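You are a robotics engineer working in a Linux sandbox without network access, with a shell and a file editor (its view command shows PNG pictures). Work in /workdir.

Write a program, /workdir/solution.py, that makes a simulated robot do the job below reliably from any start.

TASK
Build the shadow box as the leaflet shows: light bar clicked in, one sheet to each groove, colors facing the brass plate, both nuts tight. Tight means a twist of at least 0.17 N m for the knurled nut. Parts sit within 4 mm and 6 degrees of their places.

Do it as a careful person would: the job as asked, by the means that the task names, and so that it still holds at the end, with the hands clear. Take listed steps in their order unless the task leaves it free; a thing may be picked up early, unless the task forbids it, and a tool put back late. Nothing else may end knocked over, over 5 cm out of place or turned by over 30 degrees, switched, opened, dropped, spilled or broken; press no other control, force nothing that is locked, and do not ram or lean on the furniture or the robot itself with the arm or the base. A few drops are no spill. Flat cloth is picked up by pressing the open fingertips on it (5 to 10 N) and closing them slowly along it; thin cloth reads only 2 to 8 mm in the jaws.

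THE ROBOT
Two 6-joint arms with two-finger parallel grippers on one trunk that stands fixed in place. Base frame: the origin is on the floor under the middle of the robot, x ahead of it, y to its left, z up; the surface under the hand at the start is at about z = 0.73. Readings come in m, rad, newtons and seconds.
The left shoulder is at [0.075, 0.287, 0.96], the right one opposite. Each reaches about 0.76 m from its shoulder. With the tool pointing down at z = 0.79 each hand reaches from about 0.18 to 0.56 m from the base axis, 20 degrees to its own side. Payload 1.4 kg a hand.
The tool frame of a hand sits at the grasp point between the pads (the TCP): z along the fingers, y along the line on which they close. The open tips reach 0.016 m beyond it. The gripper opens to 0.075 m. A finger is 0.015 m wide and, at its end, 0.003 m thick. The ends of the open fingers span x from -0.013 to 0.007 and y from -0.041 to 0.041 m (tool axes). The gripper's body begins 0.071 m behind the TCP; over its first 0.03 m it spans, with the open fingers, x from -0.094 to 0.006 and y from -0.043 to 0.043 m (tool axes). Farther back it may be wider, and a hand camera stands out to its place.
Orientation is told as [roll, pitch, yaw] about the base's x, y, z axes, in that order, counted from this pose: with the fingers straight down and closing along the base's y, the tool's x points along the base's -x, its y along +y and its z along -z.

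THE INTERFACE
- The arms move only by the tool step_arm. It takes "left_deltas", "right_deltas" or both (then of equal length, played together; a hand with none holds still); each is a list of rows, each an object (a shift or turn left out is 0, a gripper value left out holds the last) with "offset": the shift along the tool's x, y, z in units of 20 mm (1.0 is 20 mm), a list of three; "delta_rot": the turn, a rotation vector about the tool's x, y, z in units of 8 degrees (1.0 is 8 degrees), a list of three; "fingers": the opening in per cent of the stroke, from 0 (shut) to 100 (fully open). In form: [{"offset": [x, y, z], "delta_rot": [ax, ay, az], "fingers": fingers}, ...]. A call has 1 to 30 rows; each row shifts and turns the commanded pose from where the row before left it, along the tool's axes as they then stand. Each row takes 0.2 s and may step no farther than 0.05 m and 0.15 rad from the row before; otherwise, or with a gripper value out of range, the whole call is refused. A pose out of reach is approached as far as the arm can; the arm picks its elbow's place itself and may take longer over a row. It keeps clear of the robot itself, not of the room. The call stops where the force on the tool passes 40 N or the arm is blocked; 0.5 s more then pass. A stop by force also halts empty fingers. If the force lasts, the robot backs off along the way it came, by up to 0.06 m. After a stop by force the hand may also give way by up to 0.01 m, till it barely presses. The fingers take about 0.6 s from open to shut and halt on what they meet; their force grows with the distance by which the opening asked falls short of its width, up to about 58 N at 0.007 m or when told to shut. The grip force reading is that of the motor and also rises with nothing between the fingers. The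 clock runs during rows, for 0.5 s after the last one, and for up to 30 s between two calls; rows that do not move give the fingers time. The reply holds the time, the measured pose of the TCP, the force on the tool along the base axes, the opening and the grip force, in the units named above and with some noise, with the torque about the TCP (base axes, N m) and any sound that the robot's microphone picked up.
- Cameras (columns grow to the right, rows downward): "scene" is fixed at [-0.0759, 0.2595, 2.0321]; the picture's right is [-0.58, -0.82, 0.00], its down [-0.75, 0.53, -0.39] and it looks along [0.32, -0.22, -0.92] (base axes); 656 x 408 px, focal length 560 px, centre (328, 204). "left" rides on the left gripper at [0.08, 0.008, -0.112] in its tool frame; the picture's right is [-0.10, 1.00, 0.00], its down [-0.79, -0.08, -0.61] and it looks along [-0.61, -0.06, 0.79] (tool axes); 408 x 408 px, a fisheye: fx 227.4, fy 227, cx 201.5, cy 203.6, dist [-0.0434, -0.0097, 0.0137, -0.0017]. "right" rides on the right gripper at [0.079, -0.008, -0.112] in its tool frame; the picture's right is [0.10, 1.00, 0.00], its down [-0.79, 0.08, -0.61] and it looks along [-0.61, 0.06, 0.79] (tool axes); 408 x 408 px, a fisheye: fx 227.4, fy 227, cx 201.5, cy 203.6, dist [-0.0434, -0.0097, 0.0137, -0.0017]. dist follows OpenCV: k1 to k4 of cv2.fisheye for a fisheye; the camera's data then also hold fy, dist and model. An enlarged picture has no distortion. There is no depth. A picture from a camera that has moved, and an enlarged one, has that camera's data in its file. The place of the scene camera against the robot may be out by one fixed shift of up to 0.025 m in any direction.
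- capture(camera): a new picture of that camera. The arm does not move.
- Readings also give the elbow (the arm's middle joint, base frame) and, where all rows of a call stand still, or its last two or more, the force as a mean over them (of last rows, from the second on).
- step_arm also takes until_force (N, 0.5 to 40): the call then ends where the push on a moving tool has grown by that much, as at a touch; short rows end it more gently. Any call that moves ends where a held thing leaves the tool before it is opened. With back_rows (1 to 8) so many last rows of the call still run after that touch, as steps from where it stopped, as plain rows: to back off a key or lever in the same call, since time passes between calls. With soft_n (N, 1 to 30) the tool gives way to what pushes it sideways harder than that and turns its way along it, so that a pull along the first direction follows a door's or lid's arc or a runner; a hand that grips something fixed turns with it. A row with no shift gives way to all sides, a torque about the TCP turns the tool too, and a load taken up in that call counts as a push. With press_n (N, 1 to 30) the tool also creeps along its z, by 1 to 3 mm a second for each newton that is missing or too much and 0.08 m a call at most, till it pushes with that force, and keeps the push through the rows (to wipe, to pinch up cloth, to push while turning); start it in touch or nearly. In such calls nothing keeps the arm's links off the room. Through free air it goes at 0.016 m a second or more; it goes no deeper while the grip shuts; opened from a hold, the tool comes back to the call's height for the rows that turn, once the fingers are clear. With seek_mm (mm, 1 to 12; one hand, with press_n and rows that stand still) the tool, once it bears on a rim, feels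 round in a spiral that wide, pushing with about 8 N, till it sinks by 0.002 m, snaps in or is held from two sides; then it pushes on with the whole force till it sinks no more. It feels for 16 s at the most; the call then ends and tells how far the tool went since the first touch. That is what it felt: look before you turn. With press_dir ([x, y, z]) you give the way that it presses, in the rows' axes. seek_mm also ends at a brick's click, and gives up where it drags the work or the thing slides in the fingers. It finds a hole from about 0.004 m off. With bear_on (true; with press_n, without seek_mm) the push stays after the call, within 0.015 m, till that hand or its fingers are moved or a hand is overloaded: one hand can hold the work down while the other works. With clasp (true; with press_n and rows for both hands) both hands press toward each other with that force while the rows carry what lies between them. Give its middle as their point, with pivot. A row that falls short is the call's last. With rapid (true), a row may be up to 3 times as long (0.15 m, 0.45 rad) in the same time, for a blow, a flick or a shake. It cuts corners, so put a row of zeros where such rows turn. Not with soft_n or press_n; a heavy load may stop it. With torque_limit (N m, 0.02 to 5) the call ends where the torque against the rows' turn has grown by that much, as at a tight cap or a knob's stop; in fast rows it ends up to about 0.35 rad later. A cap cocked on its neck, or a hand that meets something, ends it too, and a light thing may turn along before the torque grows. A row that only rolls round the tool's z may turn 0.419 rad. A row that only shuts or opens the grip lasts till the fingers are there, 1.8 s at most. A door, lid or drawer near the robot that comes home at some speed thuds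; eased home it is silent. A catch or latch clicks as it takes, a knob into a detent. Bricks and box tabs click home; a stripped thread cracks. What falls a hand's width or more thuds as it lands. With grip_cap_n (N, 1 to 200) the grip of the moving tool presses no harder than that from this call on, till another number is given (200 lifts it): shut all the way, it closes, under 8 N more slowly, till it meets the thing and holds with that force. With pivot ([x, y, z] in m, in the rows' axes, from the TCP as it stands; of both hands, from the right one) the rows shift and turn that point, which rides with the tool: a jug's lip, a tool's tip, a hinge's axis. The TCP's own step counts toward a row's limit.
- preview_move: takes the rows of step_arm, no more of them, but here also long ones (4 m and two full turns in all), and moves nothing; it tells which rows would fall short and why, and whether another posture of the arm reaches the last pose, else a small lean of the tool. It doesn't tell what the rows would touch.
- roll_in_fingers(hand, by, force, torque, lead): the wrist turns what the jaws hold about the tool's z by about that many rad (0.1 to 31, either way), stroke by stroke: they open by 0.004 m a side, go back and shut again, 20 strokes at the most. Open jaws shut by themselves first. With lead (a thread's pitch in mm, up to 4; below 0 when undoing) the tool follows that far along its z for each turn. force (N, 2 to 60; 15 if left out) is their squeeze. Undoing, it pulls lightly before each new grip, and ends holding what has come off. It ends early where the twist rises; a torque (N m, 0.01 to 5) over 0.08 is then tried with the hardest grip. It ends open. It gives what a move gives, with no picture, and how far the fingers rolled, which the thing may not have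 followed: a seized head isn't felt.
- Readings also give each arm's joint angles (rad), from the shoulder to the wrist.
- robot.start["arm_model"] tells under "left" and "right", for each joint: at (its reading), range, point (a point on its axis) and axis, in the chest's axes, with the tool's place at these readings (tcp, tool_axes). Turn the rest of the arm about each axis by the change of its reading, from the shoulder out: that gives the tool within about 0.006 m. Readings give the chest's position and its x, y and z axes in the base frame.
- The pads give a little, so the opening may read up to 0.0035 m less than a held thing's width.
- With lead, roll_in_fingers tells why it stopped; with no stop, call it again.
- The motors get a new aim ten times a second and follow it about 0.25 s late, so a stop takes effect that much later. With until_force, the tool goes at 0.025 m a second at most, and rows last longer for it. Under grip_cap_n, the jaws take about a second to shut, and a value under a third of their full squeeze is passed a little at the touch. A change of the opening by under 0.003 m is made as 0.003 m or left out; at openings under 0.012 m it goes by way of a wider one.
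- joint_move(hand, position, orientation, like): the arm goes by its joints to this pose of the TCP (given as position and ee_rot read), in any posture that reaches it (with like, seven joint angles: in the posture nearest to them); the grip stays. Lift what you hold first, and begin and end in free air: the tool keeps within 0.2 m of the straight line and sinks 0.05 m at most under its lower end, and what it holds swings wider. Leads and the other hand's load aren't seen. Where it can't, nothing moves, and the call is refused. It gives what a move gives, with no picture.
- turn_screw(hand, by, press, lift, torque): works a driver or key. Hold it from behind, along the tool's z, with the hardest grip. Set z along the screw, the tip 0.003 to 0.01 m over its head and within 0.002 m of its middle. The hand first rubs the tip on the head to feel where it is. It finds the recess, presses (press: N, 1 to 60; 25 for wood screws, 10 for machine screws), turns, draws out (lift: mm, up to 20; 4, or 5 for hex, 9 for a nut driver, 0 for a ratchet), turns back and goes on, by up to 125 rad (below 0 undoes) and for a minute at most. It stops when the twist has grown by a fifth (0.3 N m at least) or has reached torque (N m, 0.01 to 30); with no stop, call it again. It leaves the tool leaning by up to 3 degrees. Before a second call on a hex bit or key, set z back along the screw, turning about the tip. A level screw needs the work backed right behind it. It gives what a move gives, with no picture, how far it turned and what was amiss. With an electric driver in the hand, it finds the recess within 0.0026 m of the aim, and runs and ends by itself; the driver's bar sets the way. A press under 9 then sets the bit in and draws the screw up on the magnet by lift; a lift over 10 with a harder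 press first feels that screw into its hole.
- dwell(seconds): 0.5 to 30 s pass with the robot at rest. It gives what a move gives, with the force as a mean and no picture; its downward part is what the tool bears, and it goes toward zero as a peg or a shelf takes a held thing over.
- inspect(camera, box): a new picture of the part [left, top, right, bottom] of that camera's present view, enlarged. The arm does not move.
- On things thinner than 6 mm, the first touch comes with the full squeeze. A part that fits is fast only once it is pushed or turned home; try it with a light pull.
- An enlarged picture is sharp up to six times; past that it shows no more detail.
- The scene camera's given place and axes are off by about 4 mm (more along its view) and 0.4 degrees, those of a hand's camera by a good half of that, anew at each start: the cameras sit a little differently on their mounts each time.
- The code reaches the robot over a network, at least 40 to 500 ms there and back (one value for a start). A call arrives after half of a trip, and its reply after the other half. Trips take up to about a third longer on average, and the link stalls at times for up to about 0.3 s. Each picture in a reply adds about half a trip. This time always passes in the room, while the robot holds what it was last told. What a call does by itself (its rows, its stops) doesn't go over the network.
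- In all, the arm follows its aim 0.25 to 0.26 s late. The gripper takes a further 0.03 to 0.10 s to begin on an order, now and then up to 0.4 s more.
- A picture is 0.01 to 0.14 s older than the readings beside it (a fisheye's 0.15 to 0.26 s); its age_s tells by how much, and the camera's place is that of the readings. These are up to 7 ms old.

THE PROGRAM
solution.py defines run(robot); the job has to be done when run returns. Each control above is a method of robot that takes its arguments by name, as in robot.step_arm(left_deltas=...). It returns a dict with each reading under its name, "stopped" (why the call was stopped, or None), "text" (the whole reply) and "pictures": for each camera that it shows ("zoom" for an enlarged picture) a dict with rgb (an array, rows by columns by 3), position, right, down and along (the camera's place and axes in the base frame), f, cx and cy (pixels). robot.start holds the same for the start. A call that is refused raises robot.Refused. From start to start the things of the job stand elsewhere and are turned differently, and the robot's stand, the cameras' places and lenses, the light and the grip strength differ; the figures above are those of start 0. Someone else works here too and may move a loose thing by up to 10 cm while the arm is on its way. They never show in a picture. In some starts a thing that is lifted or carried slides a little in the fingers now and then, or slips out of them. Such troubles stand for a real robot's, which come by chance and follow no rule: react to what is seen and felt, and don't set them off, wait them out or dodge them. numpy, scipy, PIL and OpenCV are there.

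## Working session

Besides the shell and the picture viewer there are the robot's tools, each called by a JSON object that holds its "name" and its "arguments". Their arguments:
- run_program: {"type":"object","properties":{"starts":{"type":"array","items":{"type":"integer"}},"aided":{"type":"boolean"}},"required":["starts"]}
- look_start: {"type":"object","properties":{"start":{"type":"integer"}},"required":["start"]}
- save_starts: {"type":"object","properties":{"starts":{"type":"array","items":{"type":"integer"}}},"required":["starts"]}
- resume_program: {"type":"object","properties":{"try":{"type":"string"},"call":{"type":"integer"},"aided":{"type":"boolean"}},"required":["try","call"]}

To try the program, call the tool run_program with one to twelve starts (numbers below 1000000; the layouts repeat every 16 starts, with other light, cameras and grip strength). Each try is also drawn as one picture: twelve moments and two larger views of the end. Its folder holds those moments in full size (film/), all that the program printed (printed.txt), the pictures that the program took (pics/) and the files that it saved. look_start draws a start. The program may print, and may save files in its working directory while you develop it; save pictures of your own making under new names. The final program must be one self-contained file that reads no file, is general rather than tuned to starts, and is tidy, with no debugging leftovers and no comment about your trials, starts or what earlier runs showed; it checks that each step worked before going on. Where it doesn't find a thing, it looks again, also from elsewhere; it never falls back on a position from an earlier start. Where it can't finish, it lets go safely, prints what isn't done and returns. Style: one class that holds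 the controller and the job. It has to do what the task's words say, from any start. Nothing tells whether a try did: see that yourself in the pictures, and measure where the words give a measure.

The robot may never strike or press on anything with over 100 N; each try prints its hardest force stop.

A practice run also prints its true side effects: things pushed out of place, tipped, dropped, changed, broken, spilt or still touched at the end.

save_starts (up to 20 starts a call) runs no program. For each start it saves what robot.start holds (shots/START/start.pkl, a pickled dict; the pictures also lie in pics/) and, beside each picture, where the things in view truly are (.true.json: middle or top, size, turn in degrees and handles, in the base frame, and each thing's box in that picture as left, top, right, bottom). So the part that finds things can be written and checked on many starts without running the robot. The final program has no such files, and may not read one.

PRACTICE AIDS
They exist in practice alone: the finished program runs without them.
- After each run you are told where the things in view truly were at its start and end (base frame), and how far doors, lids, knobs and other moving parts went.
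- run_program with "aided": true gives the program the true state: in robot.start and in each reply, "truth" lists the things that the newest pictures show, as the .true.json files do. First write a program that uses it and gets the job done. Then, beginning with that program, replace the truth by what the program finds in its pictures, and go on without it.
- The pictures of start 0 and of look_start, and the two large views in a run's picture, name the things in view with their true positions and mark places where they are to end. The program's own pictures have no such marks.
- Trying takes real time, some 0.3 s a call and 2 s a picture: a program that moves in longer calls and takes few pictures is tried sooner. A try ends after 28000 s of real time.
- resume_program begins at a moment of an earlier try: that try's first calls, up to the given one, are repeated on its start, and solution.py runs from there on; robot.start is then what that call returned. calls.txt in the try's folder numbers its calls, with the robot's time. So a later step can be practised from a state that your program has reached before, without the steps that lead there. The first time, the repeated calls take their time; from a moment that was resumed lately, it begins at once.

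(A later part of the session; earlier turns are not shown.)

View /workdir/tmp/m.png

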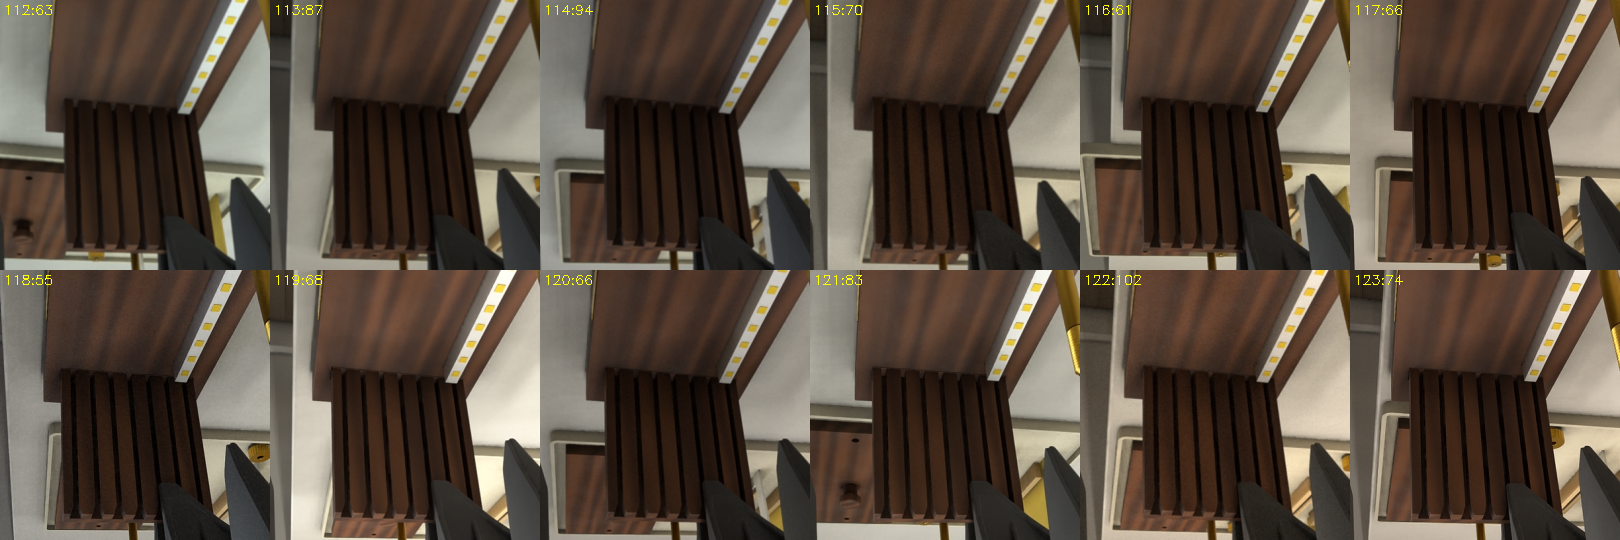

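{"name": "run_program", "arguments": {"starts": [124,125,126,127,128,129,130,131,132,133,134,135], "aided": false}}

```text
start 124: the program ran to its end; ended at 1788 s after 862 calls; force stops 0; side effects: none; picture: runs/071_start124/film.png
truly, at the start (base frame, m): shadow box plinth middle [0.488, -0.068, 0.813], turned 166.0 degrees; grooved side middle [0.435, 0.145, 0.801], turned -90.0 degrees; grooved side middle [0.585, 0.145, 0.801], turned -90.0 degrees; rabbit paper-cut middle [0.512, 0.278, 0.791], turned -90.0 degrees; cat paper-cut middle [0.636, 0.278, 0.791], turned -90.0 degrees; squirrel paper-cut middle [0.388, 0.278, 0.791], turned -90.0 degrees; fir paper-cut middle [0.574, 0.278, 0.791], turned -90.0 degrees; moon paper-cut middle [0.449, 0.278, 0.791], turned -90.0 degrees; front pane middle [0.589, -0.35, 0.791], turned -90.0 degrees; back board middle [0.639, -0.35, 0.791], turned -90.0 degrees; shadow box lid middle [0.427, -0.35, 0.753], turned -90.0 degrees; light bar middle [0.534, -0.35, 0.744], turned -90.0 degrees; knurled nut middle [0.534, -0.249, 0.742], turned 90.0 degrees; knurled nut middle [0.608, -0.455, 0.742], turned 126.0 degrees; woodwork tray middle [0.51, -0.35, 0.742], turned -90.0 degrees; paper-cut tray middle [0.51, 0.24, 0.742], turned -90.0 degrees
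truly, at the end (base frame, m): shadow box plinth middle [0.381, -0.029, 0.813], turned -90.0 degrees; grooved side middle [0.381, 0.049, 0.805], turned -90.0 degrees; grooved side middle [0.38, -0.107, 0.805], turned 90.0 degrees; rabbit paper-cut middle [0.352, -0.03, 0.813], turned -90.0 degrees; cat paper-cut middle [0.366, -0.029, 0.813], turned -90.0 degrees; squirrel paper-cut middle [0.381, -0.03, 0.813], turned -90.0 degrees; front pane middle [0.339, -0.029, 0.813], turned -90.0 degrees; shadow box lid middle [0.38, -0.029, 0.889], turned -90.0 degrees; knurled nut middle [0.38, -0.128, 0.89], turned 90.0 degrees; knurled nut middle [0.381, 0.07, 0.89], turned 114.0 degrees; woodwork tray middle [0.505, -0.351, 0.742], turned -89.0 degrees
Setback: the right arm has stopped: stopped in row 8 (right hand): the held thing left the tool; the commanded pose is now the measured one.
The shadow box is built.

start 125: the program ran to its end; ended at 522 s after 430 calls; force stops 0; side effects: shadow side1 on the floor; picture: runs/071_start125/film.png
truly, at the start (base frame, m): shadow box plinth middle [0.424, -0.09, 0.813], turned -104.0 degrees; grooved side middle [0.335, 0.095, 0.801], turned -90.0 degrees; grooved side middle [0.485, 0.095, 0.801], turned -90.0 degrees; rabbit paper-cut middle [0.412, 0.228, 0.791], turned -90.0 degrees; cat paper-cut middle [0.536, 0.228, 0.791], turned -90.0 degrees; squirrel paper-cut middle [0.288, 0.228, 0.791], turned -90.0 degrees; fir paper-cut middle [0.474, 0.228, 0.791], turned -90.0 degrees; moon paper-cut middle [0.349, 0.228, 0.791], turned -90.0 degrees; front pane middle [0.489, -0.4, 0.791], turned -90.0 degrees; back board middle [0.539, -0.4, 0.791], turned -90.0 degrees; shadow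 box lid middle [0.327, -0.4, 0.753], turned -90.0 degrees; light bar middle [0.434, -0.4, 0.744], turned -90.0 degrees; knurled nut middle [0.43, -0.289, 0.742], turned 80.0 degrees; knurled nut middle [0.456, -0.489, 0.742], turned 117.0 degrees; paper-cut tray middle [0.41, 0.19, 0.742], turned -90.0 degrees; woodwork tray middle [0.41, -0.4, 0.742], turned -90.0 degrees
truly, at the end (base frame, m): shadow box plinth middle [0.289, -0.081, 0.813], turned -91.0 degrees; grooved side middle [0.335, 0.095, 0.801], turned -90.0 degrees; grooved side middle [0.128, 0.249, 0.037], turned 59.0 degrees; rabbit paper-cut middle [0.412, 0.228, 0.791], turned -90.0 degrees; cat paper-cut middle [0.536, 0.228, 0.791], turned -90.0 degrees; squirrel paper-cut middle [0.288, 0.228, 0.791], turned -90.0 degrees; fir paper-cut middle [0.474, 0.228, 0.791], turned -90.0 degrees; moon paper-cut middle [0.349, 0.228, 0.791], turned -90.0 degrees; front pane middle [0.51, -0.381, 0.791], turned -85.0 degrees; back board middle [0.56, -0.377, 0.791], turned -85.0 degrees; shadow box lid middle [0.347, -0.394, 0.753], turned -85.0 degrees; light bar middle [0.324, -0.082, 0.762], turned 89.0 degrees; knurled nut middle [0.441, -0.275, 0.742], turned 85.0 degrees; knurled nut middle [0.483, -0.473, 0.742], turned 121.0 degrees; woodwork tray middle [0.43, -0.387, 0.742], turned -85.0 degrees; paper-cut tray middle [0.41, 0.19, 0.742], turned -90.0 degrees
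Setback: the right arm has stopped: stopped in row 7 (right hand): the held thing left the tool; the commanded pose is now the measured one.
Setback: the fingers do not get round the right side.
Setback: the right side is not where it was.
Setback: the fingers do not get round the right side.
Setback: the fingers have missed the right side.
Not done: set in the right side, set in the left side, tell the sheets apart, slide in the back board, slide in the moon, slide in the fir, slide in the squirrel, slide in the cat, slide in the rabbit, slide in the front pane, put on the lid, start the right nut, run down the right nut, start the left nut, tighten the nuts, put the trays back.

start 126: the program ran to its end; ended at 1508 s after 781 calls; force stops 0; side effects: none; picture: runs/071_start126/film.png
truly, at the start (base frame, m): shadow box plinth middle [0.379, -0.006, 0.813], turned 175.0 degrees; grooved side middle [0.284, 0.189, 0.801], turned -89.0 degrees; grooved side middle [0.434, 0.192, 0.801], turned -89.0 degrees; rabbit paper-cut middle [0.359, 0.323, 0.791], turned -89.0 degrees; cat paper-cut middle [0.483, 0.326, 0.791], turned -89.0 degrees; squirrel paper-cut middle [0.235, 0.319, 0.791], turned -89.0 degrees; fir paper-cut middle [0.421, 0.324, 0.791], turned -89.0 degrees; moon paper-cut middle [0.296, 0.322, 0.791], turned -89.0 degrees; front pane middle [0.433, -0.289, 0.791], turned -90.0 degrees; back board middle [0.483, -0.289, 0.791], turned -90.0 degrees; shadow box lid middle [0.271, -0.289, 0.753], turned -90.0 degrees; light bar middle [0.378, -0.289, 0.744], turned -90.0 degrees; knurled nut middle [0.43, -0.178, 0.742], turned 145.0 degrees; knurled nut middle [0.378, -0.39, 0.742], turned 90.0 degrees; woodwork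 tray middle [0.354, -0.289, 0.742], turned -90.0 degrees; paper-cut tray middle [0.357, 0.285, 0.742], turned -89.0 degrees
truly, at the end (base frame, m): shadow box plinth middle [0.29, 0.002, 0.813], turned -91.0 degrees; grooved side middle [0.291, 0.08, 0.805], turned -91.0 degrees; grooved side middle [0.288, -0.076, 0.805], turned 89.0 degrees; rabbit paper-cut middle [0.261, 0.002, 0.813], turned -91.0 degrees; cat paper-cut middle [0.276, 0.003, 0.813], turned -91.0 degrees; squirrel paper-cut middle [0.289, 0.002, 0.813], turned -91.0 degrees; fir paper-cut middle [0.304, 0.0, 0.813], turned -91.0 degrees; moon paper-cut middle [0.317, 0.001, 0.813], turned -91.0 degrees; front pane middle [0.247, 0.001, 0.813], turned -91.0 degrees; shadow box lid middle [0.29, 0.002, 0.889], turned -91.0 degrees; knurled nut middle [0.292, 0.101, 0.89], turned 58.0 degrees; knurled nut middle [0.288, -0.097, 0.89], turned 91.0 degrees; paper-cut tray middle [0.357, 0.285, 0.742], turned -89.0 degrees; woodwork tray middle [0.354, -0.289, 0.742], turned -90.0 degrees
The shadow box is built.

start 127: the program ran to its end; ended at 1623 s after 816 calls; force stops 0; side effects: none; picture: runs/071_start127/film.png
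truly, at the start (base frame, m): shadow box plinth middle [0.366, -0.026, 0.813], turned -83.0 degrees; grooved side middle [0.285, 0.195, 0.801], turned -90.0 degrees; grooved side middle [0.435, 0.195, 0.801], turned -90.0 degrees; rabbit paper-cut middle [0.362, 0.328, 0.791], turned -90.0 degrees; cat paper-cut middle [0.486, 0.328, 0.791], turned -90.0 degrees; squirrel paper-cut middle [0.238, 0.328, 0.791], turned -90.0 degrees; fir paper-cut middle [0.424, 0.328, 0.791], turned -90.0 degrees; moon paper-cut middle [0.299, 0.328, 0.791], turned -90.0 degrees; front pane middle [0.434, -0.296, 0.791], turned -89.0 degrees; back board middle [0.484, -0.295, 0.791], turned -89.0 degrees; shadow box lid middle [0.271, -0.298, 0.753], turned -89.0 degrees; light bar middle [0.378, -0.297, 0.744], turned -89.0 degrees; knurled nut middle [0.395, -0.194, 0.742], turned 5.0 degrees; knurled nut middle [0.38, -0.398, 0.742], turned 91.0 degrees; woodwork tray middle [0.354, -0.297, 0.742], turned -89.0 degrees; paper-cut tray middle [0.36, 0.29, 0.742], turned -90.0 degrees
truly, at the end (base frame, m): shadow box plinth middle [0.28, 0.001, 0.813], turned -91.0 degrees; grooved side middle [0.281, 0.079, 0.805], turned -91.0 degrees; grooved side middle [0.278, -0.077, 0.805], turned 89.0 degrees; rabbit paper-cut middle [0.252, -0.001, 0.813], turned -91.0 degrees; cat paper-cut middle [0.265, 0.002, 0.813], turned -91.0 degrees; squirrel paper-cut middle [0.28, 0.003, 0.813], turned -91.0 degrees; fir paper-cut middle [0.294, 0.0, 0.813], turned -91.0 degrees; moon paper-cut middle [0.308, -0.001, 0.813], turned -91.0 degrees; front pane middle [0.238, 0.002, 0.813], turned -91.0 degrees; shadow box lid middle [0.28, 0.0, 0.889], turned -91.0 degrees; knurled nut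 middle [0.281, 0.1, 0.89], turned -88.0 degrees; knurled nut middle [0.278, -0.098, 0.89], turned 21.0 degrees; paper-cut tray middle [0.36, 0.29, 0.742], turned -90.0 degrees; woodwork tray middle [0.354, -0.297, 0.742], turned -89.0 degrees
The shadow box is built.

start 128: the program ran to its end; ended at 1431 s after 768 calls; force stops 0; side effects: none; picture: runs/071_start128/film.png
truly, at the start (base frame, m): shadow box plinth middle [0.324, -0.066, 0.813], turned -170.0 degrees; grooved side middle [0.235, 0.145, 0.801], turned -90.0 degrees; grooved side middle [0.385, 0.145, 0.801], turned -90.0 degrees; rabbit paper-cut middle [0.312, 0.278, 0.791], turned -90.0 degrees; cat paper-cut middle [0.436, 0.278, 0.791], turned -90.0 degrees; squirrel paper-cut middle [0.188, 0.278, 0.791], turned -90.0 degrees; fir paper-cut middle [0.374, 0.278, 0.791], turned -90.0 degrees; moon paper-cut middle [0.249, 0.278, 0.791], turned -90.0 degrees; front pane middle [0.385, -0.33, 0.791], turned -92.0 degrees; back board middle [0.433, -0.332, 0.791], turned -92.0 degrees; shadow box lid middle [0.222, -0.324, 0.753], turned -92.0 degrees; light bar middle [0.329, -0.328, 0.744], turned -92.0 degrees; knurled nut middle [0.333, -0.227, 0.742], turned 88.0 degrees; knurled nut middle [0.326, -0.429, 0.742], turned 88.0 degrees; woodwork tray middle [0.305, -0.327, 0.742], turned -92.0 degrees; paper-cut tray middle [0.31, 0.24, 0.742], turned -90.0 degrees
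truly, at the end (base frame, m): shadow box plinth middle [0.296, -0.025, 0.813], turned -89.0 degrees; grooved side middle [0.294, 0.053, 0.805], turned -89.0 degrees; grooved side middle [0.298, -0.103, 0.805], turned 91.0 degrees; rabbit paper-cut middle [0.267, -0.026, 0.813], turned -89.0 degrees; cat paper-cut middle [0.282, -0.026, 0.813], turned -89.0 degrees; squirrel paper-cut middle [0.295, -0.025, 0.813], turned -89.0 degrees; fir paper-cut middle [0.309, -0.024, 0.813], turned -89.0 degrees; moon paper-cut middle [0.324, -0.026, 0.813], turned -89.0 degrees; front pane middle [0.253, -0.025, 0.813], turned -89.0 degrees; shadow box lid middle [0.296, -0.025, 0.889], turned -89.0 degrees; knurled nut middle [0.298, -0.124, 0.89], turned 57.0 degrees; knurled nut middle [0.293, 0.074, 0.89], turned 21.0 degrees; woodwork tray middle [0.305, -0.327, 0.742], turned -92.0 degrees; paper-cut tray middle [0.31, 0.241, 0.742], turned -88.0 degrees
The shadow box is built.

start 129: the program ran to its end; ended at 1939 s after 957 calls; force stops 0; side effects: none; picture: runs/071_start129/film.png
truly, at the start (base frame, m): shadow box plinth middle [0.403, -0.03, 0.813], turned 25.0 degrees; grooved side middle [0.332, 0.209, 0.801], turned -87.0 degrees; grooved side middle [0.482, 0.217, 0.801], turned -87.0 degrees; rabbit paper-cut middle [0.402, 0.346, 0.791], turned -87.0 degrees; cat paper-cut middle [0.526, 0.353, 0.791], turned -87.0 degrees; squirrel paper-cut middle [0.278, 0.339, 0.791], turned -87.0 degrees; fir paper-cut middle [0.464, 0.349, 0.791], turned -87.0 degrees; moon paper-cut middle [0.339, 0.343, 0.791], turned -87.0 degrees; front pane middle [0.486, -0.3, 0.791], turned -90.0 degrees; back board middle [0.536,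 -0.3, 0.791], turned -90.0 degrees; shadow box lid middle [0.327, -0.3, 0.753], turned -90.0 degrees; light bar middle [0.434, -0.3, 0.744], turned -90.0 degrees; knurled nut middle [0.473, -0.186, 0.742], turned -141.0 degrees; knurled nut middle [0.434, -0.401, 0.742], turned 90.0 degrees; woodwork tray middle [0.41, -0.3, 0.742], turned -90.0 degrees; paper-cut tray middle [0.402, 0.308, 0.742], turned -87.0 degrees
truly, at the end (base frame, m): shadow box plinth middle [0.285, 0.006, 0.813], turned -89.0 degrees; grooved side middle [0.284, 0.084, 0.805], turned -89.0 degrees; grooved side middle [0.286, -0.073, 0.805], turned 91.0 degrees; rabbit paper-cut middle [0.257, 0.006, 0.813], turned -89.0 degrees; front pane middle [0.243, 0.007, 0.813], turned -89.0 degrees; shadow box lid middle [0.285, 0.006, 0.889], turned -89.0 degrees; knurled nut middle [0.284, 0.105, 0.89], turned 155.0 degrees; woodwork tray middle [0.41, -0.3, 0.742], turned -90.0 degrees; paper-cut tray middle [0.402, 0.308, 0.742], turned -87.0 degrees
Setback: the front pane does not go in.
The shadow box is built.

start 130: the program ran to its end; ended at 1476 s after 784 calls; force stops 0; side effects: none; picture: runs/071_start130/film.png
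truly, at the start (base frame, m): shadow box plinth middle [0.332, -0.071, 0.813], turned -37.0 degrees; grooved side middle [0.285, 0.145, 0.801], turned -90.0 degrees; grooved side middle [0.435, 0.145, 0.801], turned -90.0 degrees; rabbit paper-cut middle [0.362, 0.278, 0.791], turned -90.0 degrees; cat paper-cut middle [0.486, 0.278, 0.791], turned -90.0 degrees; squirrel paper-cut middle [0.238, 0.278, 0.791], turned -90.0 degrees; fir paper-cut middle [0.424, 0.278, 0.791], turned -90.0 degrees; moon paper-cut middle [0.299, 0.278, 0.791], turned -90.0 degrees; front pane middle [0.431, -0.354, 0.791], turned -89.0 degrees; back board middle [0.481, -0.353, 0.791], turned -89.0 degrees; shadow box lid middle [0.272, -0.356, 0.753], turned -89.0 degrees; light bar middle [0.379, -0.355, 0.744], turned -89.0 degrees; knurled nut middle [0.44, -0.239, 0.742], turned 106.0 degrees; knurled nut middle [0.373, -0.256, 0.742], turned -40.0 degrees; woodwork tray middle [0.355, -0.355, 0.742], turned -89.0 degrees; paper-cut tray middle [0.36, 0.24, 0.742], turned -90.0 degrees
truly, at the end (base frame, m): shadow box plinth middle [0.287, -0.034, 0.813], turned -93.0 degrees; grooved side middle [0.29, 0.044, 0.805], turned -93.0 degrees; grooved side middle [0.283, -0.111, 0.805], turned 87.0 degrees; rabbit paper-cut middle [0.259, -0.032, 0.813], turned -93.0 degrees; cat paper-cut middle [0.273, -0.034, 0.813], turned -93.0 degrees; squirrel paper-cut middle [0.287, -0.034, 0.813], turned -92.0 degrees; fir paper-cut middle [0.301, -0.034, 0.813], turned -93.0 degrees; moon paper-cut middle [0.315, -0.035, 0.813], turned -93.0 degrees; front pane middle [0.245, -0.031, 0.813], turned -93.0 degrees; shadow box lid middle [0.287, -0.034, 0.889], turned -93.0 degrees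; knurled nut middle [0.291, 0.065, 0.89], turned 10.0 degrees; knurled nut middle [0.282, -0.132, 0.89], turned -39.0 degrees; woodwork tray middle [0.355, -0.355, 0.742], turned -89.0 degrees; paper-cut tray middle [0.36, 0.24, 0.742], turned -90.0 degrees
The shadow box is built.

start 131: the program ran to its end; ended at 1800 s after 789 calls; force stops 0; side effects: none; picture: runs/071_start131/film.png
truly, at the start (base frame, m): shadow box plinth middle [0.367, -0.042, 0.813], turned 25.0 degrees; grooved side middle [0.335, 0.145, 0.801], turned -90.0 degrees; grooved side middle [0.485, 0.145, 0.801], turned -90.0 degrees; rabbit paper-cut middle [0.412, 0.278, 0.791], turned -90.0 degrees; cat paper-cut middle [0.536, 0.278, 0.791], turned -90.0 degrees; squirrel paper-cut middle [0.288, 0.278, 0.791], turned -90.0 degrees; fir paper-cut middle [0.474, 0.278, 0.791], turned -90.0 degrees; moon paper-cut middle [0.349, 0.278, 0.791], turned -90.0 degrees; front pane middle [0.489, -0.35, 0.791], turned -90.0 degrees; back board middle [0.539, -0.35, 0.791], turned -90.0 degrees; shadow box lid middle [0.327, -0.35, 0.753], turned -90.0 degrees; light bar middle [0.434, -0.35, 0.744], turned -90.0 degrees; knurled nut middle [0.503, -0.236, 0.742], turned -97.0 degrees; knurled nut middle [0.434, -0.451, 0.742], turned 90.0 degrees; paper-cut tray middle [0.41, 0.24, 0.742], turned -90.0 degrees; woodwork tray middle [0.41, -0.35, 0.742], turned -90.0 degrees
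truly, at the end (base frame, m): shadow box plinth middle [0.286, -0.032, 0.813], turned -90.0 degrees; grooved side middle [0.286, 0.046, 0.805], turned -90.0 degrees; grooved side middle [0.285, -0.11, 0.805], turned 90.0 degrees; rabbit paper-cut middle [0.258, -0.033, 0.813], turned -90.0 degrees; cat paper-cut middle [0.271, -0.033, 0.813], turned -90.0 degrees; squirrel paper-cut middle [0.286, -0.033, 0.813], turned -90.0 degrees; fir paper-cut middle [0.3, -0.034, 0.813], turned -90.0 degrees; moon paper-cut middle [0.314, -0.033, 0.813], turned -90.0 degrees; front pane middle [0.244, -0.032, 0.813], turned -90.0 degrees; shadow box lid middle [0.286, -0.032, 0.889], turned -90.0 degrees; knurled nut middle [0.286, 0.067, 0.89], turned 176.0 degrees; knurled nut middle [0.285, -0.131, 0.89], turned 73.0 degrees; woodwork tray middle [0.41, -0.35, 0.742], turned -90.0 degrees; paper-cut tray middle [0.41, 0.24, 0.742], turned -90.0 degrees
The shadow box is built.

start 132: the program ran to its end; ended at 1589 s after 861 calls; force stops 0; side effects: none; picture: runs/071_start132/film.png
truly, at the start (base frame, m): shadow box plinth middle [0.405, 0.001, 0.813], turned 42.0 degrees; grooved side middle [0.385, 0.195, 0.801], turned -90.0 degrees; grooved side middle [0.535, 0.195, 0.801], turned -90.0 degrees; rabbit paper-cut middle [0.462, 0.328, 0.791], turned -90.0 degrees; cat paper-cut middle [0.586, 0.328, 0.791], turned -90.0 degrees; squirrel paper-cut middle [0.338, 0.328, 0.791], turned -90.0 degrees; fir paper-cut middle [0.524, 0.328, 0.791], turned -90.0 degrees; moon paper-cut middle [0.399, 0.328, 0.791], turned -90.0 degrees; front pane middle [0.536, -0.3, 0.791], turned -90.0 degrees; back board middle [0.586, -0.3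, 0.791], turned -90.0 degrees; shadow box lid middle [0.377, -0.3, 0.753], turned -90.0 degrees; light bar middle [0.484, -0.3, 0.744], turned -90.0 degrees; knurled nut middle [0.499, -0.186, 0.742], turned -105.0 degrees; knurled nut middle [0.484, -0.401, 0.742], turned 90.0 degrees; woodwork tray middle [0.46, -0.3, 0.742], turned -90.0 degrees; paper-cut tray middle [0.46, 0.29, 0.742], turned -90.0 degrees
truly, at the end (base frame, m): shadow box plinth middle [0.332, -0.003, 0.813], turned -91.0 degrees; grooved side middle [0.331, -0.081, 0.805], turned 89.0 degrees; rabbit paper-cut middle [0.305, -0.003, 0.813], turned -91.0 degrees; front pane middle [0.29, -0.002, 0.813], turned -91.0 degrees; shadow box lid middle [0.332, -0.004, 0.889], turned -91.0 degrees; knurled nut middle [0.331, -0.102, 0.89], turned -16.0 degrees; knurled nut middle [0.333, 0.096, 0.89], turned -25.0 degrees; paper-cut tray middle [0.455, 0.293, 0.742], turned -90.0 degrees; woodwork tray middle [0.454, -0.301, 0.742], turned -89.0 degrees
Setback: the front pane is not where it was.
The shadow box is built.

start 133: the program ran to its end; ended at 1526 s after 746 calls; force stops 0; side effects: none; picture: runs/071_start133/film.png
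truly, at the start (base frame, m): shadow box plinth middle [0.32, -0.131, 0.813], turned -32.0 degrees; grooved side middle [0.285, 0.095, 0.801], turned -90.0 degrees; grooved side middle [0.435, 0.095, 0.801], turned -90.0 degrees; rabbit paper-cut middle [0.362, 0.228, 0.791], turned -90.0 degrees; cat paper-cut middle [0.486, 0.228, 0.791], turned -90.0 degrees; squirrel paper-cut middle [0.238, 0.228, 0.791], turned -90.0 degrees; fir paper-cut middle [0.424, 0.228, 0.791], turned -90.0 degrees; moon paper-cut middle [0.299, 0.228, 0.791], turned -90.0 degrees; front pane middle [0.436, -0.4, 0.791], turned -90.0 degrees; back board middle [0.486, -0.4, 0.791], turned -90.0 degrees; shadow box lid middle [0.277, -0.4, 0.753], turned -90.0 degrees; light bar middle [0.384, -0.4, 0.744], turned -90.0 degrees; knurled nut middle [0.384, -0.299, 0.742], turned 90.0 degrees; knurled nut middle [0.375, -0.514, 0.742], turned 14.0 degrees; woodwork tray middle [0.36, -0.4, 0.742], turned -90.0 degrees; paper-cut tray middle [0.36, 0.19, 0.742], turned -90.0 degrees
truly, at the end (base frame, m): shadow box plinth middle [0.28, -0.082, 0.813], turned -91.0 degrees; grooved side middle [0.281, -0.004, 0.805], turned -90.0 degrees; grooved side middle [0.28, -0.16, 0.805], turned 89.0 degrees; rabbit paper-cut middle [0.252, -0.082, 0.813], turned -90.0 degrees; cat paper-cut middle [0.266, -0.082, 0.813], turned -90.0 degrees; squirrel paper-cut middle [0.28, -0.082, 0.813], turned -90.0 degrees; fir paper-cut middle [0.295, -0.083, 0.813], turned -90.0 degrees; moon paper-cut middle [0.309, -0.083, 0.813], turned -90.0 degrees; front pane middle [0.238, -0.082, 0.813], turned -90.0 degrees; shadow box lid middle [0.28, -0.082, 0.889], turned -91.0 degrees; knurled nut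 middle [0.279, -0.181, 0.89], turned 27.0 degrees; knurled nut middle [0.281, 0.017, 0.89], turned 66.0 degrees; woodwork tray middle [0.36, -0.4, 0.742], turned -90.0 degrees; paper-cut tray middle [0.36, 0.19, 0.742], turned -90.0 degrees
The shadow box is built.

start 134: the program ran to its end; ended at 1529 s after 748 calls; force stops 0; side effects: none; picture: runs/071_start134/film.png
truly, at the start (base frame, m): shadow box plinth middle [0.401, 0.011, 0.813], turned -28.0 degrees; grooved side middle [0.335, 0.195, 0.801], turned -90.0 degrees; grooved side middle [0.485, 0.195, 0.801], turned -90.0 degrees; rabbit paper-cut middle [0.412, 0.328, 0.791], turned -90.0 degrees; cat paper-cut middle [0.536, 0.328, 0.791], turned -90.0 degrees; squirrel paper-cut middle [0.288, 0.328, 0.791], turned -90.0 degrees; fir paper-cut middle [0.474, 0.328, 0.791], turned -90.0 degrees; moon paper-cut middle [0.349, 0.328, 0.791], turned -90.0 degrees; front pane middle [0.487, -0.3, 0.791], turned -89.0 degrees; back board middle [0.537, -0.299, 0.791], turned -89.0 degrees; shadow box lid middle [0.324, -0.304, 0.753], turned -89.0 degrees; light bar middle [0.431, -0.302, 0.744], turned -89.0 degrees; knurled nut middle [0.469, -0.193, 0.742], turned -141.0 degrees; knurled nut middle [0.433, -0.403, 0.742], turned 91.0 degrees; woodwork tray middle [0.407, -0.302, 0.742], turned -89.0 degrees; paper-cut tray middle [0.41, 0.29, 0.742], turned -90.0 degrees
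truly, at the end (base frame, m): shadow box plinth middle [0.297, -0.001, 0.813], turned -89.0 degrees; grooved side middle [0.296, 0.077, 0.805], turned -89.0 degrees; grooved side middle [0.299, -0.079, 0.805], turned 91.0 degrees; rabbit paper-cut middle [0.27, -0.002, 0.813], turned -89.0 degrees; cat paper-cut middle [0.284, 0.0, 0.813], turned -89.0 degrees; squirrel paper-cut middle [0.298, -0.002, 0.813], turned -89.0 degrees; fir paper-cut middle [0.312, -0.002, 0.813], turned -89.0 degrees; moon paper-cut middle [0.326, -0.001, 0.813], turned -89.0 degrees; front pane middle [0.256, -0.004, 0.813], turned -89.0 degrees; shadow box lid middle [0.297, -0.002, 0.889], turned -89.0 degrees; knurled nut middle [0.295, 0.098, 0.89], turned 168.0 degrees; knurled nut middle [0.299, -0.1, 0.89], turned 77.0 degrees; woodwork tray middle [0.407, -0.302, 0.742], turned -89.0 degrees; paper-cut tray middle [0.41, 0.29, 0.742], turned -90.0 degrees
The shadow box is built.

start 135: the program ran to its end; ended at 1001 s after 682 calls; force stops 0; side effects: none; picture: runs/071_start135/film.png
truly, at the start (base frame, m): shadow box plinth middle [0.451, -0.071, 0.813], turned 87.0 degrees; grooved side middle [0.331, 0.113, 0.801], turned -86.0 degrees; grooved side middle [0.481, 0.123, 0.801], turned -86.0 degrees; rabbit paper-cut middle [0.399, 0.251, 0.791], turned -86.0 degrees; cat paper-cut middle [0.523, 0.259, 0.791], turned -86.0 degrees; squirrel paper-cut middle [0.275, 0.242, 0.791], turned -86.0 degrees; fir paper-cut middle [0.461, 0.255, 0.791], turned -86.0 degrees; moon paper-cut middle [0.336, 0.246, 0.791], turned -86.0 degrees; front pane middle [0.489, -0.4, 0.791], turned -90.0 degrees; back board middle [0.539, -0.4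, 0.791], turned -90.0 degrees; shadow box lid middle [0.327, -0.4, 0.753], turned -90.0 degrees; light bar middle [0.434, -0.4, 0.744], turned -90.0 degrees; knurled nut middle [0.529, -0.293, 0.742], turned 24.0 degrees; knurled nut middle [0.464, -0.299, 0.742], turned 4.0 degrees; paper-cut tray middle [0.399, 0.213, 0.742], turned -86.0 degrees; woodwork tray middle [0.41, -0.4, 0.742], turned -90.0 degrees
truly, at the end (base frame, m): shadow box plinth middle [0.286, -0.066, 0.813], turned -90.0 degrees; grooved side middle [0.287, 0.013, 0.805], turned -90.0 degrees; grooved side middle [0.286, -0.144, 0.805], turned 90.0 degrees; rabbit paper-cut middle [0.399, 0.251, 0.791], turned -86.0 degrees; cat paper-cut middle [0.272, -0.064, 0.813], turned -90.0 degrees; squirrel paper-cut middle [0.286, -0.065, 0.813], turned -90.0 degrees; fir paper-cut middle [0.3, -0.065, 0.813], turned -90.0 degrees; moon paper-cut middle [0.314, -0.067, 0.813], turned -90.0 degrees; front pane middle [0.489, -0.4, 0.791], turned -90.0 degrees; back board middle [0.328, -0.066, 0.813], turned -90.0 degrees; shadow box lid middle [0.327, -0.4, 0.753], turned -90.0 degrees; knurled nut middle [0.529, -0.293, 0.742], turned 24.0 degrees; knurled nut middle [0.464, -0.299, 0.742], turned 4.0 degrees; woodwork tray middle [0.41, -0.4, 0.742], turned -90.0 degrees; paper-cut tray middle [0.399, 0.213, 0.742], turned -86.0 degrees
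Setback: the left arm has stopped: stopped in row 9 (left hand): the held thing left the tool; the commanded pose is now the measured one.
Setback: the cat is not to be found.
Setback: something holds the right arm back.
Setback: something holds the right arm back.
Setback: something holds the right arm back.
Not done: slide in the cat, slide in the rabbit, slide in the front pane, put on the lid, start the right nut, run down the right nut, start the left nut, tighten the nuts, put the trays back.
```

```bash
cd /workdir && cat src/g_find.py
```

```text
    # ------------------------------------------------------------ finding

    def likely_poses(self, picture, form, rest, middle, reach):
        """Poses of a resting shape within reach of a point that suit a picture, best first."""
        step, back = 1.5 * MM, inverse(self.camera(picture["hand"])[0])
        marks, courses, spots, halo = template(form, rest)
        span, rim = int(reach / step), int(np.linalg.norm(marks, axis=1).max() / step) + 8
        grid = (np.moveaxis(np.indices([2 * (span + rim) + 1] * 2), 0, -1) - span - rim) * step

        @lru_cache(maxsize=None)
        def layers(height):
            points = np.dstack([grid, np.full(grid.shape[:2], height * MM)]) + middle
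            pixels = project(picture, carry(back, points))
            view, shown = pick(picture["smooth"], pixels), in_picture(picture, pixels, 4)
            colour = likeness(view, form.colour) if form.colour else 0
            return [layer * shown for layer in (*edge_fields(view), colour)]

        def mean(points, yaw, kinds=repeat(8)):
            cells = np.round(points @ turn(Z * yaw)[:2].T / step).astype(int) + rim
            return sum(layers(round(z / MM))[kind][i:i + 2 * span:2, j:j + 2 * span:2] / len(points)
                       for (i, j), z, kind in zip(cells, points[:, 2], kinds))

        yaws = np.arange(0, 360, 4) * DEG
        scores = np.array([mean(marks, yaw, np.round((courses + yaw) / np.pi * 8).astype(int) % 8)
                           + mean(spots, yaw) - 0.6 * np.max([mean(side, yaw) for side in halo], 0)
                           for yaw in yaws])
        while True:
            k, i, j = np.unravel_index(scores.argmax(), scores.shape)
            yield spot(*middle + np.array([2 * i - span, 2 * j - span, 0]) * step, yaws[k]) @ rest
            alike = abs(np.sin(yaws - yaws[k])) * rim * step < 0.04
            scores[alike, max(i - 5, 0):i + 6, max(j - 5, 0):j + 6] = -1

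    def suppose(self, hand, name, pose):
        """Enters a part where a hand's camera shows it, so that it shares that camera's error."""
        doubt = spread(7, 7, 6, 5, 5, 5) if name in self.strayed else spread(4, 4, 0.3, yaw=2.5)
        self.put(name, pose, spread(2.5, 12, 0.3, yaw=2.5) if name == "light bar" else doubt)
        camera, slopes = self.camera(hand)
        ray, flow = (pose - camera)[:3, 3], adjoint(frame(-pose[:3, 3])) @ slopes
        mixing, index = np.eye(len(self.covariance)), self.parts[name].index
        shared = np.vstack([flow[:3] - np.outer(ray / ray[2], flow[2]), np.outer(Z, flow[5])])
        mixing[index:index + 6] += adjoint(frame(rotation=pose[:3, :3].T)) @ shared
        self.covariance = mixing @ self.covariance @ mixing.T

    def either_way(self, hand, name, pose):
        """The better fit of a part to a close-up: at this pose, or turned half round.

        A sheet's outline is the same either way, so it is tried as it is.
        The bar's lamps repeat, so the bar is tried at several places along its length.
        """
        self.suppose(hand, name, pose)
        points, fits = self.outline(name, 0.02), []
        picture, middle = self.photo(hand, points), (points.min(0) + points.max(0)) / 2
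        shifts = np.arange(-20, 21, 5) * MM if name == "light bar" else [0]
        for way, shift in product([0] if name in SHEETS else (0, np.pi), shifts):
            self.suppose(hand, name, swivel(middle, Z * way) @ pose @ spot(shift))
            fits.append(self.match(picture, self.woodwork(name)))
        return max(fits, key=lambda fit: fit.evidence)

    def tell_face(self, hand, name, landing):
        """Settles how a fallen sheet lies: its ends as before, and its colour on its front.

        A sheet that is alike on both faces is taken to have its foot toward its landing point.
        """
        picture, pose = self.photo(hand, self.outline(name)), self.where(name)
        faces = tint([SHEETS[name], PAPER if name in RACKED["left"] else SHEETS[name]])
        votes, middle = 0, SHEET.corners.mean(0)
        for side in both(1):
            colours = self.colours_at(picture, name, SHEET_BORDER * (1, side, 1))
            from_front, from_back = cdist(faces, tint(colours))
            votes += side * np.sign(from_back - from_front).sum()
        if pose[1, 0] > 0:
            pose, votes = pose @ swivel(middle, Z * np.pi), -votes
        if (votes or pose[:3, 2] @ (carry(pose, middle) - landing)) < 0:
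            pose = pose @ swivel(middle, X * np.pi)
        self.suppose(hand, name, pose)
        self.see(picture, name)

    def woodwork(self, base, *but):
        """A part with the wooden parts that it bears."""
        return [base] + [name for name in self.load(base)
                         if self.parts[name].form.colour == WALNUT and name not in but]

    def ground(self, name, point):
        """The height of the broad top that a part would stand on at a point, and whose it is."""
        tops = [(TABLE, None)]
        for other, form in self.things().items():
            if name not in BASES and other != name and other in (*BASES, "lid"):
                pose, (low, high) = self.where(other), form.boxes[0]
                if outside(carry(inverse(pose), point)[:2], low[:2], high[:2]) < 0:
                    tops.append((pose[2, 3] + high[2], other))
        return max(tops, key=lambda top: top[0])

    def taken(self, points, *but):
        """Tells for each point if some other thing is there."""
        return np.any([outside(carry(inverse(self.where(name)), points), *box) < 3 * MM
                       for name, form in self.things().items() if name not in but
                       for box in form.boxes], axis=0)

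    def back_in_rack(self, hand, name):
        """Tells if a sheet that was lost stands in its rack."""
        pose, tray = self.parts[name].rack
        self.put(name, pose, spread(5, 0.5, 0.2, 2.5, 0.1, 0.5), tray)
        fit = self.match(self.photo(hand, self.outline(name, 0.03)), [name, tray])
        if fit.quality > LIKELY:
            self.adopt(fit)
            self.strayed.discard(name)
            self.toppled.discard(name)
        return fit.quality > LIKELY

    def near_guesses(self, name, last):
        """A part may have sunk straight down; a plate may lean, with its foot on its rack."""
        part, plate = self.parts[name], name not in (*BASES, *LOOSE)
        if plate and part.origin is not None and np.linalg.norm((part.origin - last)[:2, 3]) < 0.1:
            last = part.origin
        height = carry(last, part.form.corners)[:, 2].min() - self.ground(name, last[:3, 3])[0]
        return [lifted(last, -height)] + [
            lifted(last, 0.017 - height) @ spin(part.form.along * angle * DEG)
            for angle in (-33, 33, -55, 55) if plate]

    def pick_out(self, hand, name, last, reach):
        """Searches a hand's view for a part about its last pose; returns the best fit.

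        A sheet that lies flat has to show very clearly, as a tray's edges can pass for it.
        """
        form, middle = self.parts[name].form, np.r_[last[:2, 3], self.ground(name, last[:3, 3])[0]]
        picture = self.photo(hand, None if name in BASES else middle + reach * COMPASS)
        guesses = zip(*[self.likely_poses(picture, form, rest, middle, reach)
                        for rest in form.rests])
        props, fits = [] if name in LOOSE else TRAYS.values(), []
        for rank, poses in zip(range(11), linked([self.near_guesses(name, last)], guesses)):
            for pose in poses:
                centre = carry(pose, form.boxes[0].mean(0))
                rise = (self.ground(name, centre)[0] - middle[2]) * (rank > 0)
                if name in BASES or not self.taken(centre + rise * Z, name, *props):
                    fits.append(self.either_way(hand, name, lifted(pose, rise)))
                    fits[-1].likeness -= 0.2 * (rank > 0 and name in SHEETS)
            if any(fit.likeness > SURE + 0.1 * (name in self.strayed - SHEETS.keys())
                   for fit in fits):
                break
        return max(fits, key=lambda fit: fit.likeness, default=None)

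    def hover(self, hand, point, yaw=90, back=0.03):
        """Holds a hand's camera high over a point, as near as the arm gets."""
        self.park(OTHER[hand])
        for share, height, tilt in product(np.linspace(0, 0.6, 16), (1.0, 0.96), (-8, 2)):
            axes = pointing(-yaw * DEG * HANDS[hand], tilt * DEG)
            place = np.maximum(point + back * axes[:, 0], (0.25, -1, height))
            pose = frame(place + share * (shoulder(hand) + 0.2 * X - place) * (1, 1, 0), axes)
            if self.reaches(hand, pose, 0.1):
                self.travel(hand, pose)
                self.grip(hand, 0)
                return
        raise Setback(f"the {hand} arm does not reach there")

    def find(self, hand, name):
        """Looks down on a part's last place from several sides, ever more widely."""
        last, pose, parent = self.where(name), self.parts[name].pose, self.parts[name].parent
        views = [(50, -0.03), (20, 0.05)] if name in SHEETS else [(90, 0.03), (40, 0.03)]
        for view, reach in zip(views + [(90, 0.11), (0, 0.05)], (0.16, 0.18, 0.26, 0.26)):
            with suppress(Setback):
                self.hover(hand, last[:3, 3], *view)
            self.missing.discard(name)
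            if name in SHEETS and self.back_in_rack(hand, name):
                return
            fit = self.pick_out(hand, name, last, reach)
            if fit and fit.likeness > LIKELY:
                self.adopt(fit)
                if name in SHEETS and self.where(name)[2, 2] < 0.97:
                    self.tell_face(hand, name, np.r_[last[:2, 3], TABLE])
                bearer = self.ground(name, self.outline(name).mean(0))[1]
                if bearer in TRAYS.values():
                    tilt = 2 if name in self.strayed else 0.02
                    self.attach(name, bearer, spread(1.5, 1.5, 0.3 + tilt, tilt, tilt, 1))
                self.toppled -= {name}
                self.toppled |= {name} if self.where(name)[2, 2] < 0.97 else set()
                return
            self.put(name, pose, spread(), parent)
            self.missing.add(name)
        raise Setback(f"the {name} is not to be found")

    def find_front(self, hand, name):
        """Looks at a long side of a part, which shows which way it faces."""
        pose, form = self.where(name), self.parts[name].form
        along, (low, high) = pose[:3, :3] @ form.along, form.boxes[0]
        across, yaw = np.cross(Z, along) @ pose[:3, :3], np.arctan2(along[1], along[0]) / DEG
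        spots = [(low + high) / 2 + (high - low) * (a * form.along + b * across)
                 for a in (-0.2, 0, 0.2) for b in both(0.52)]
        yaws = np.c_[fan(yaw - 90, 60), fan(yaw + 90, 60)].ravel()
        if not self.watch(hand, carry(pose, spots), yaws):
            raise Setback(f"the front of the {name} is not to be seen", name)
        if name in SHEETS:
            self.look(hand, name)
        else:
            self.adopt(self.either_way(hand, name, pose))

    def find_trays(self):
        for hand, tray in TRAYS.items():
            if tray in self.missing:
                self.find(hand, tray)
                for name in LOOSE:
                    if name in self.missing and self.parts[name].parent == tray:
                        with suppress(Setback):
                            self.find(hand, name)

    def nearer_hand(self, name):
        """The hand that is nearer to a part, a free one first."""
        y = self.where(name)[1, 3]
        return min(HANDS, key=lambda hand: len(self.load(hand)) - HANDS[hand] * y)

    def find_plinth(self):
        if "plinth" in self.missing:
            hand = self.nearer_hand("plinth")
            self.find(hand, "plinth")
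            self.find_front(hand, "plinth")
            self.park(hand)

    def calibrate(self, hand):
        """Shows a hand the plinth from two sides, which tells how its arm errs."""
        views = 0
        for yaw in (90, 20, 55, 0):
            self.hover(hand, self.where("plinth")[:3, 3], yaw)
            fits = [self.match(self.photo(hand, self.outline("plinth", margin)), ["plinth"])
                    for margin in (0.05, 0.03, 0.01)]
            fit = max(fits, key=lambda fit: fit.likeness)
            if fit.likeness > LIKELY:
                self.adopt(fit)
            views += self.look(hand, "plinth")
            if views == 2:
                return
        raise Setback(f"the {hand} camera does not see the plinth", "plinth")

    def survey(self):
        """Finds all things, first the plinth, whose clear edges show best how the arms err."""
        for hand in HANDS:
            self.sight_fingers(hand)
            self.park(hand)
        self.find("right", "plinth")
        self.calibrate("right")
        self.calibrate("left")
        self.find_trays()
        x, y, _ = self.middle = np.mean([self.where(tray)[:3, 3] for tray in TRAYS.values()], 0)
        self.furniture += [box + (x, y, 0) for box in LEAFLET]
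        self.park_both()
        self.find_front(self.nearer_hand("plinth"), "plinth")

    def begin(self, name, hand=None):
        """Finds what is missing of the things that a step needs, and parks the other hand."""
        self.find_trays()
        self.find_plinth()
        if name in self.missing:
            self.find(self.nearer_hand(name), name)
        if hand:
            self.park(OTHER[hand])

    def sort_sheets(self, hand):
        """Tells the sheets in a tray apart by their colours."""
        names, misfits = RACKED[hand], []
        borders = np.vstack([carry(self.where(name), SHEET_BORDER) for name in names])
        self.watch(hand, borders, fan(0, 45))
        for name in names:
            picture = self.photo(hand, self.outline(name))
            self.see(picture, name)
            colours = self.colours_at(picture, name, SHEET_BORDER)
            misfits.append([-likeness(colours, SHEETS[other]).sum() for other in names])
        order = linear_sum_assignment(misfits)[1]
        self.parts.update(zip([names[k] for k in order], [self.parts[name] for name in names]))
```

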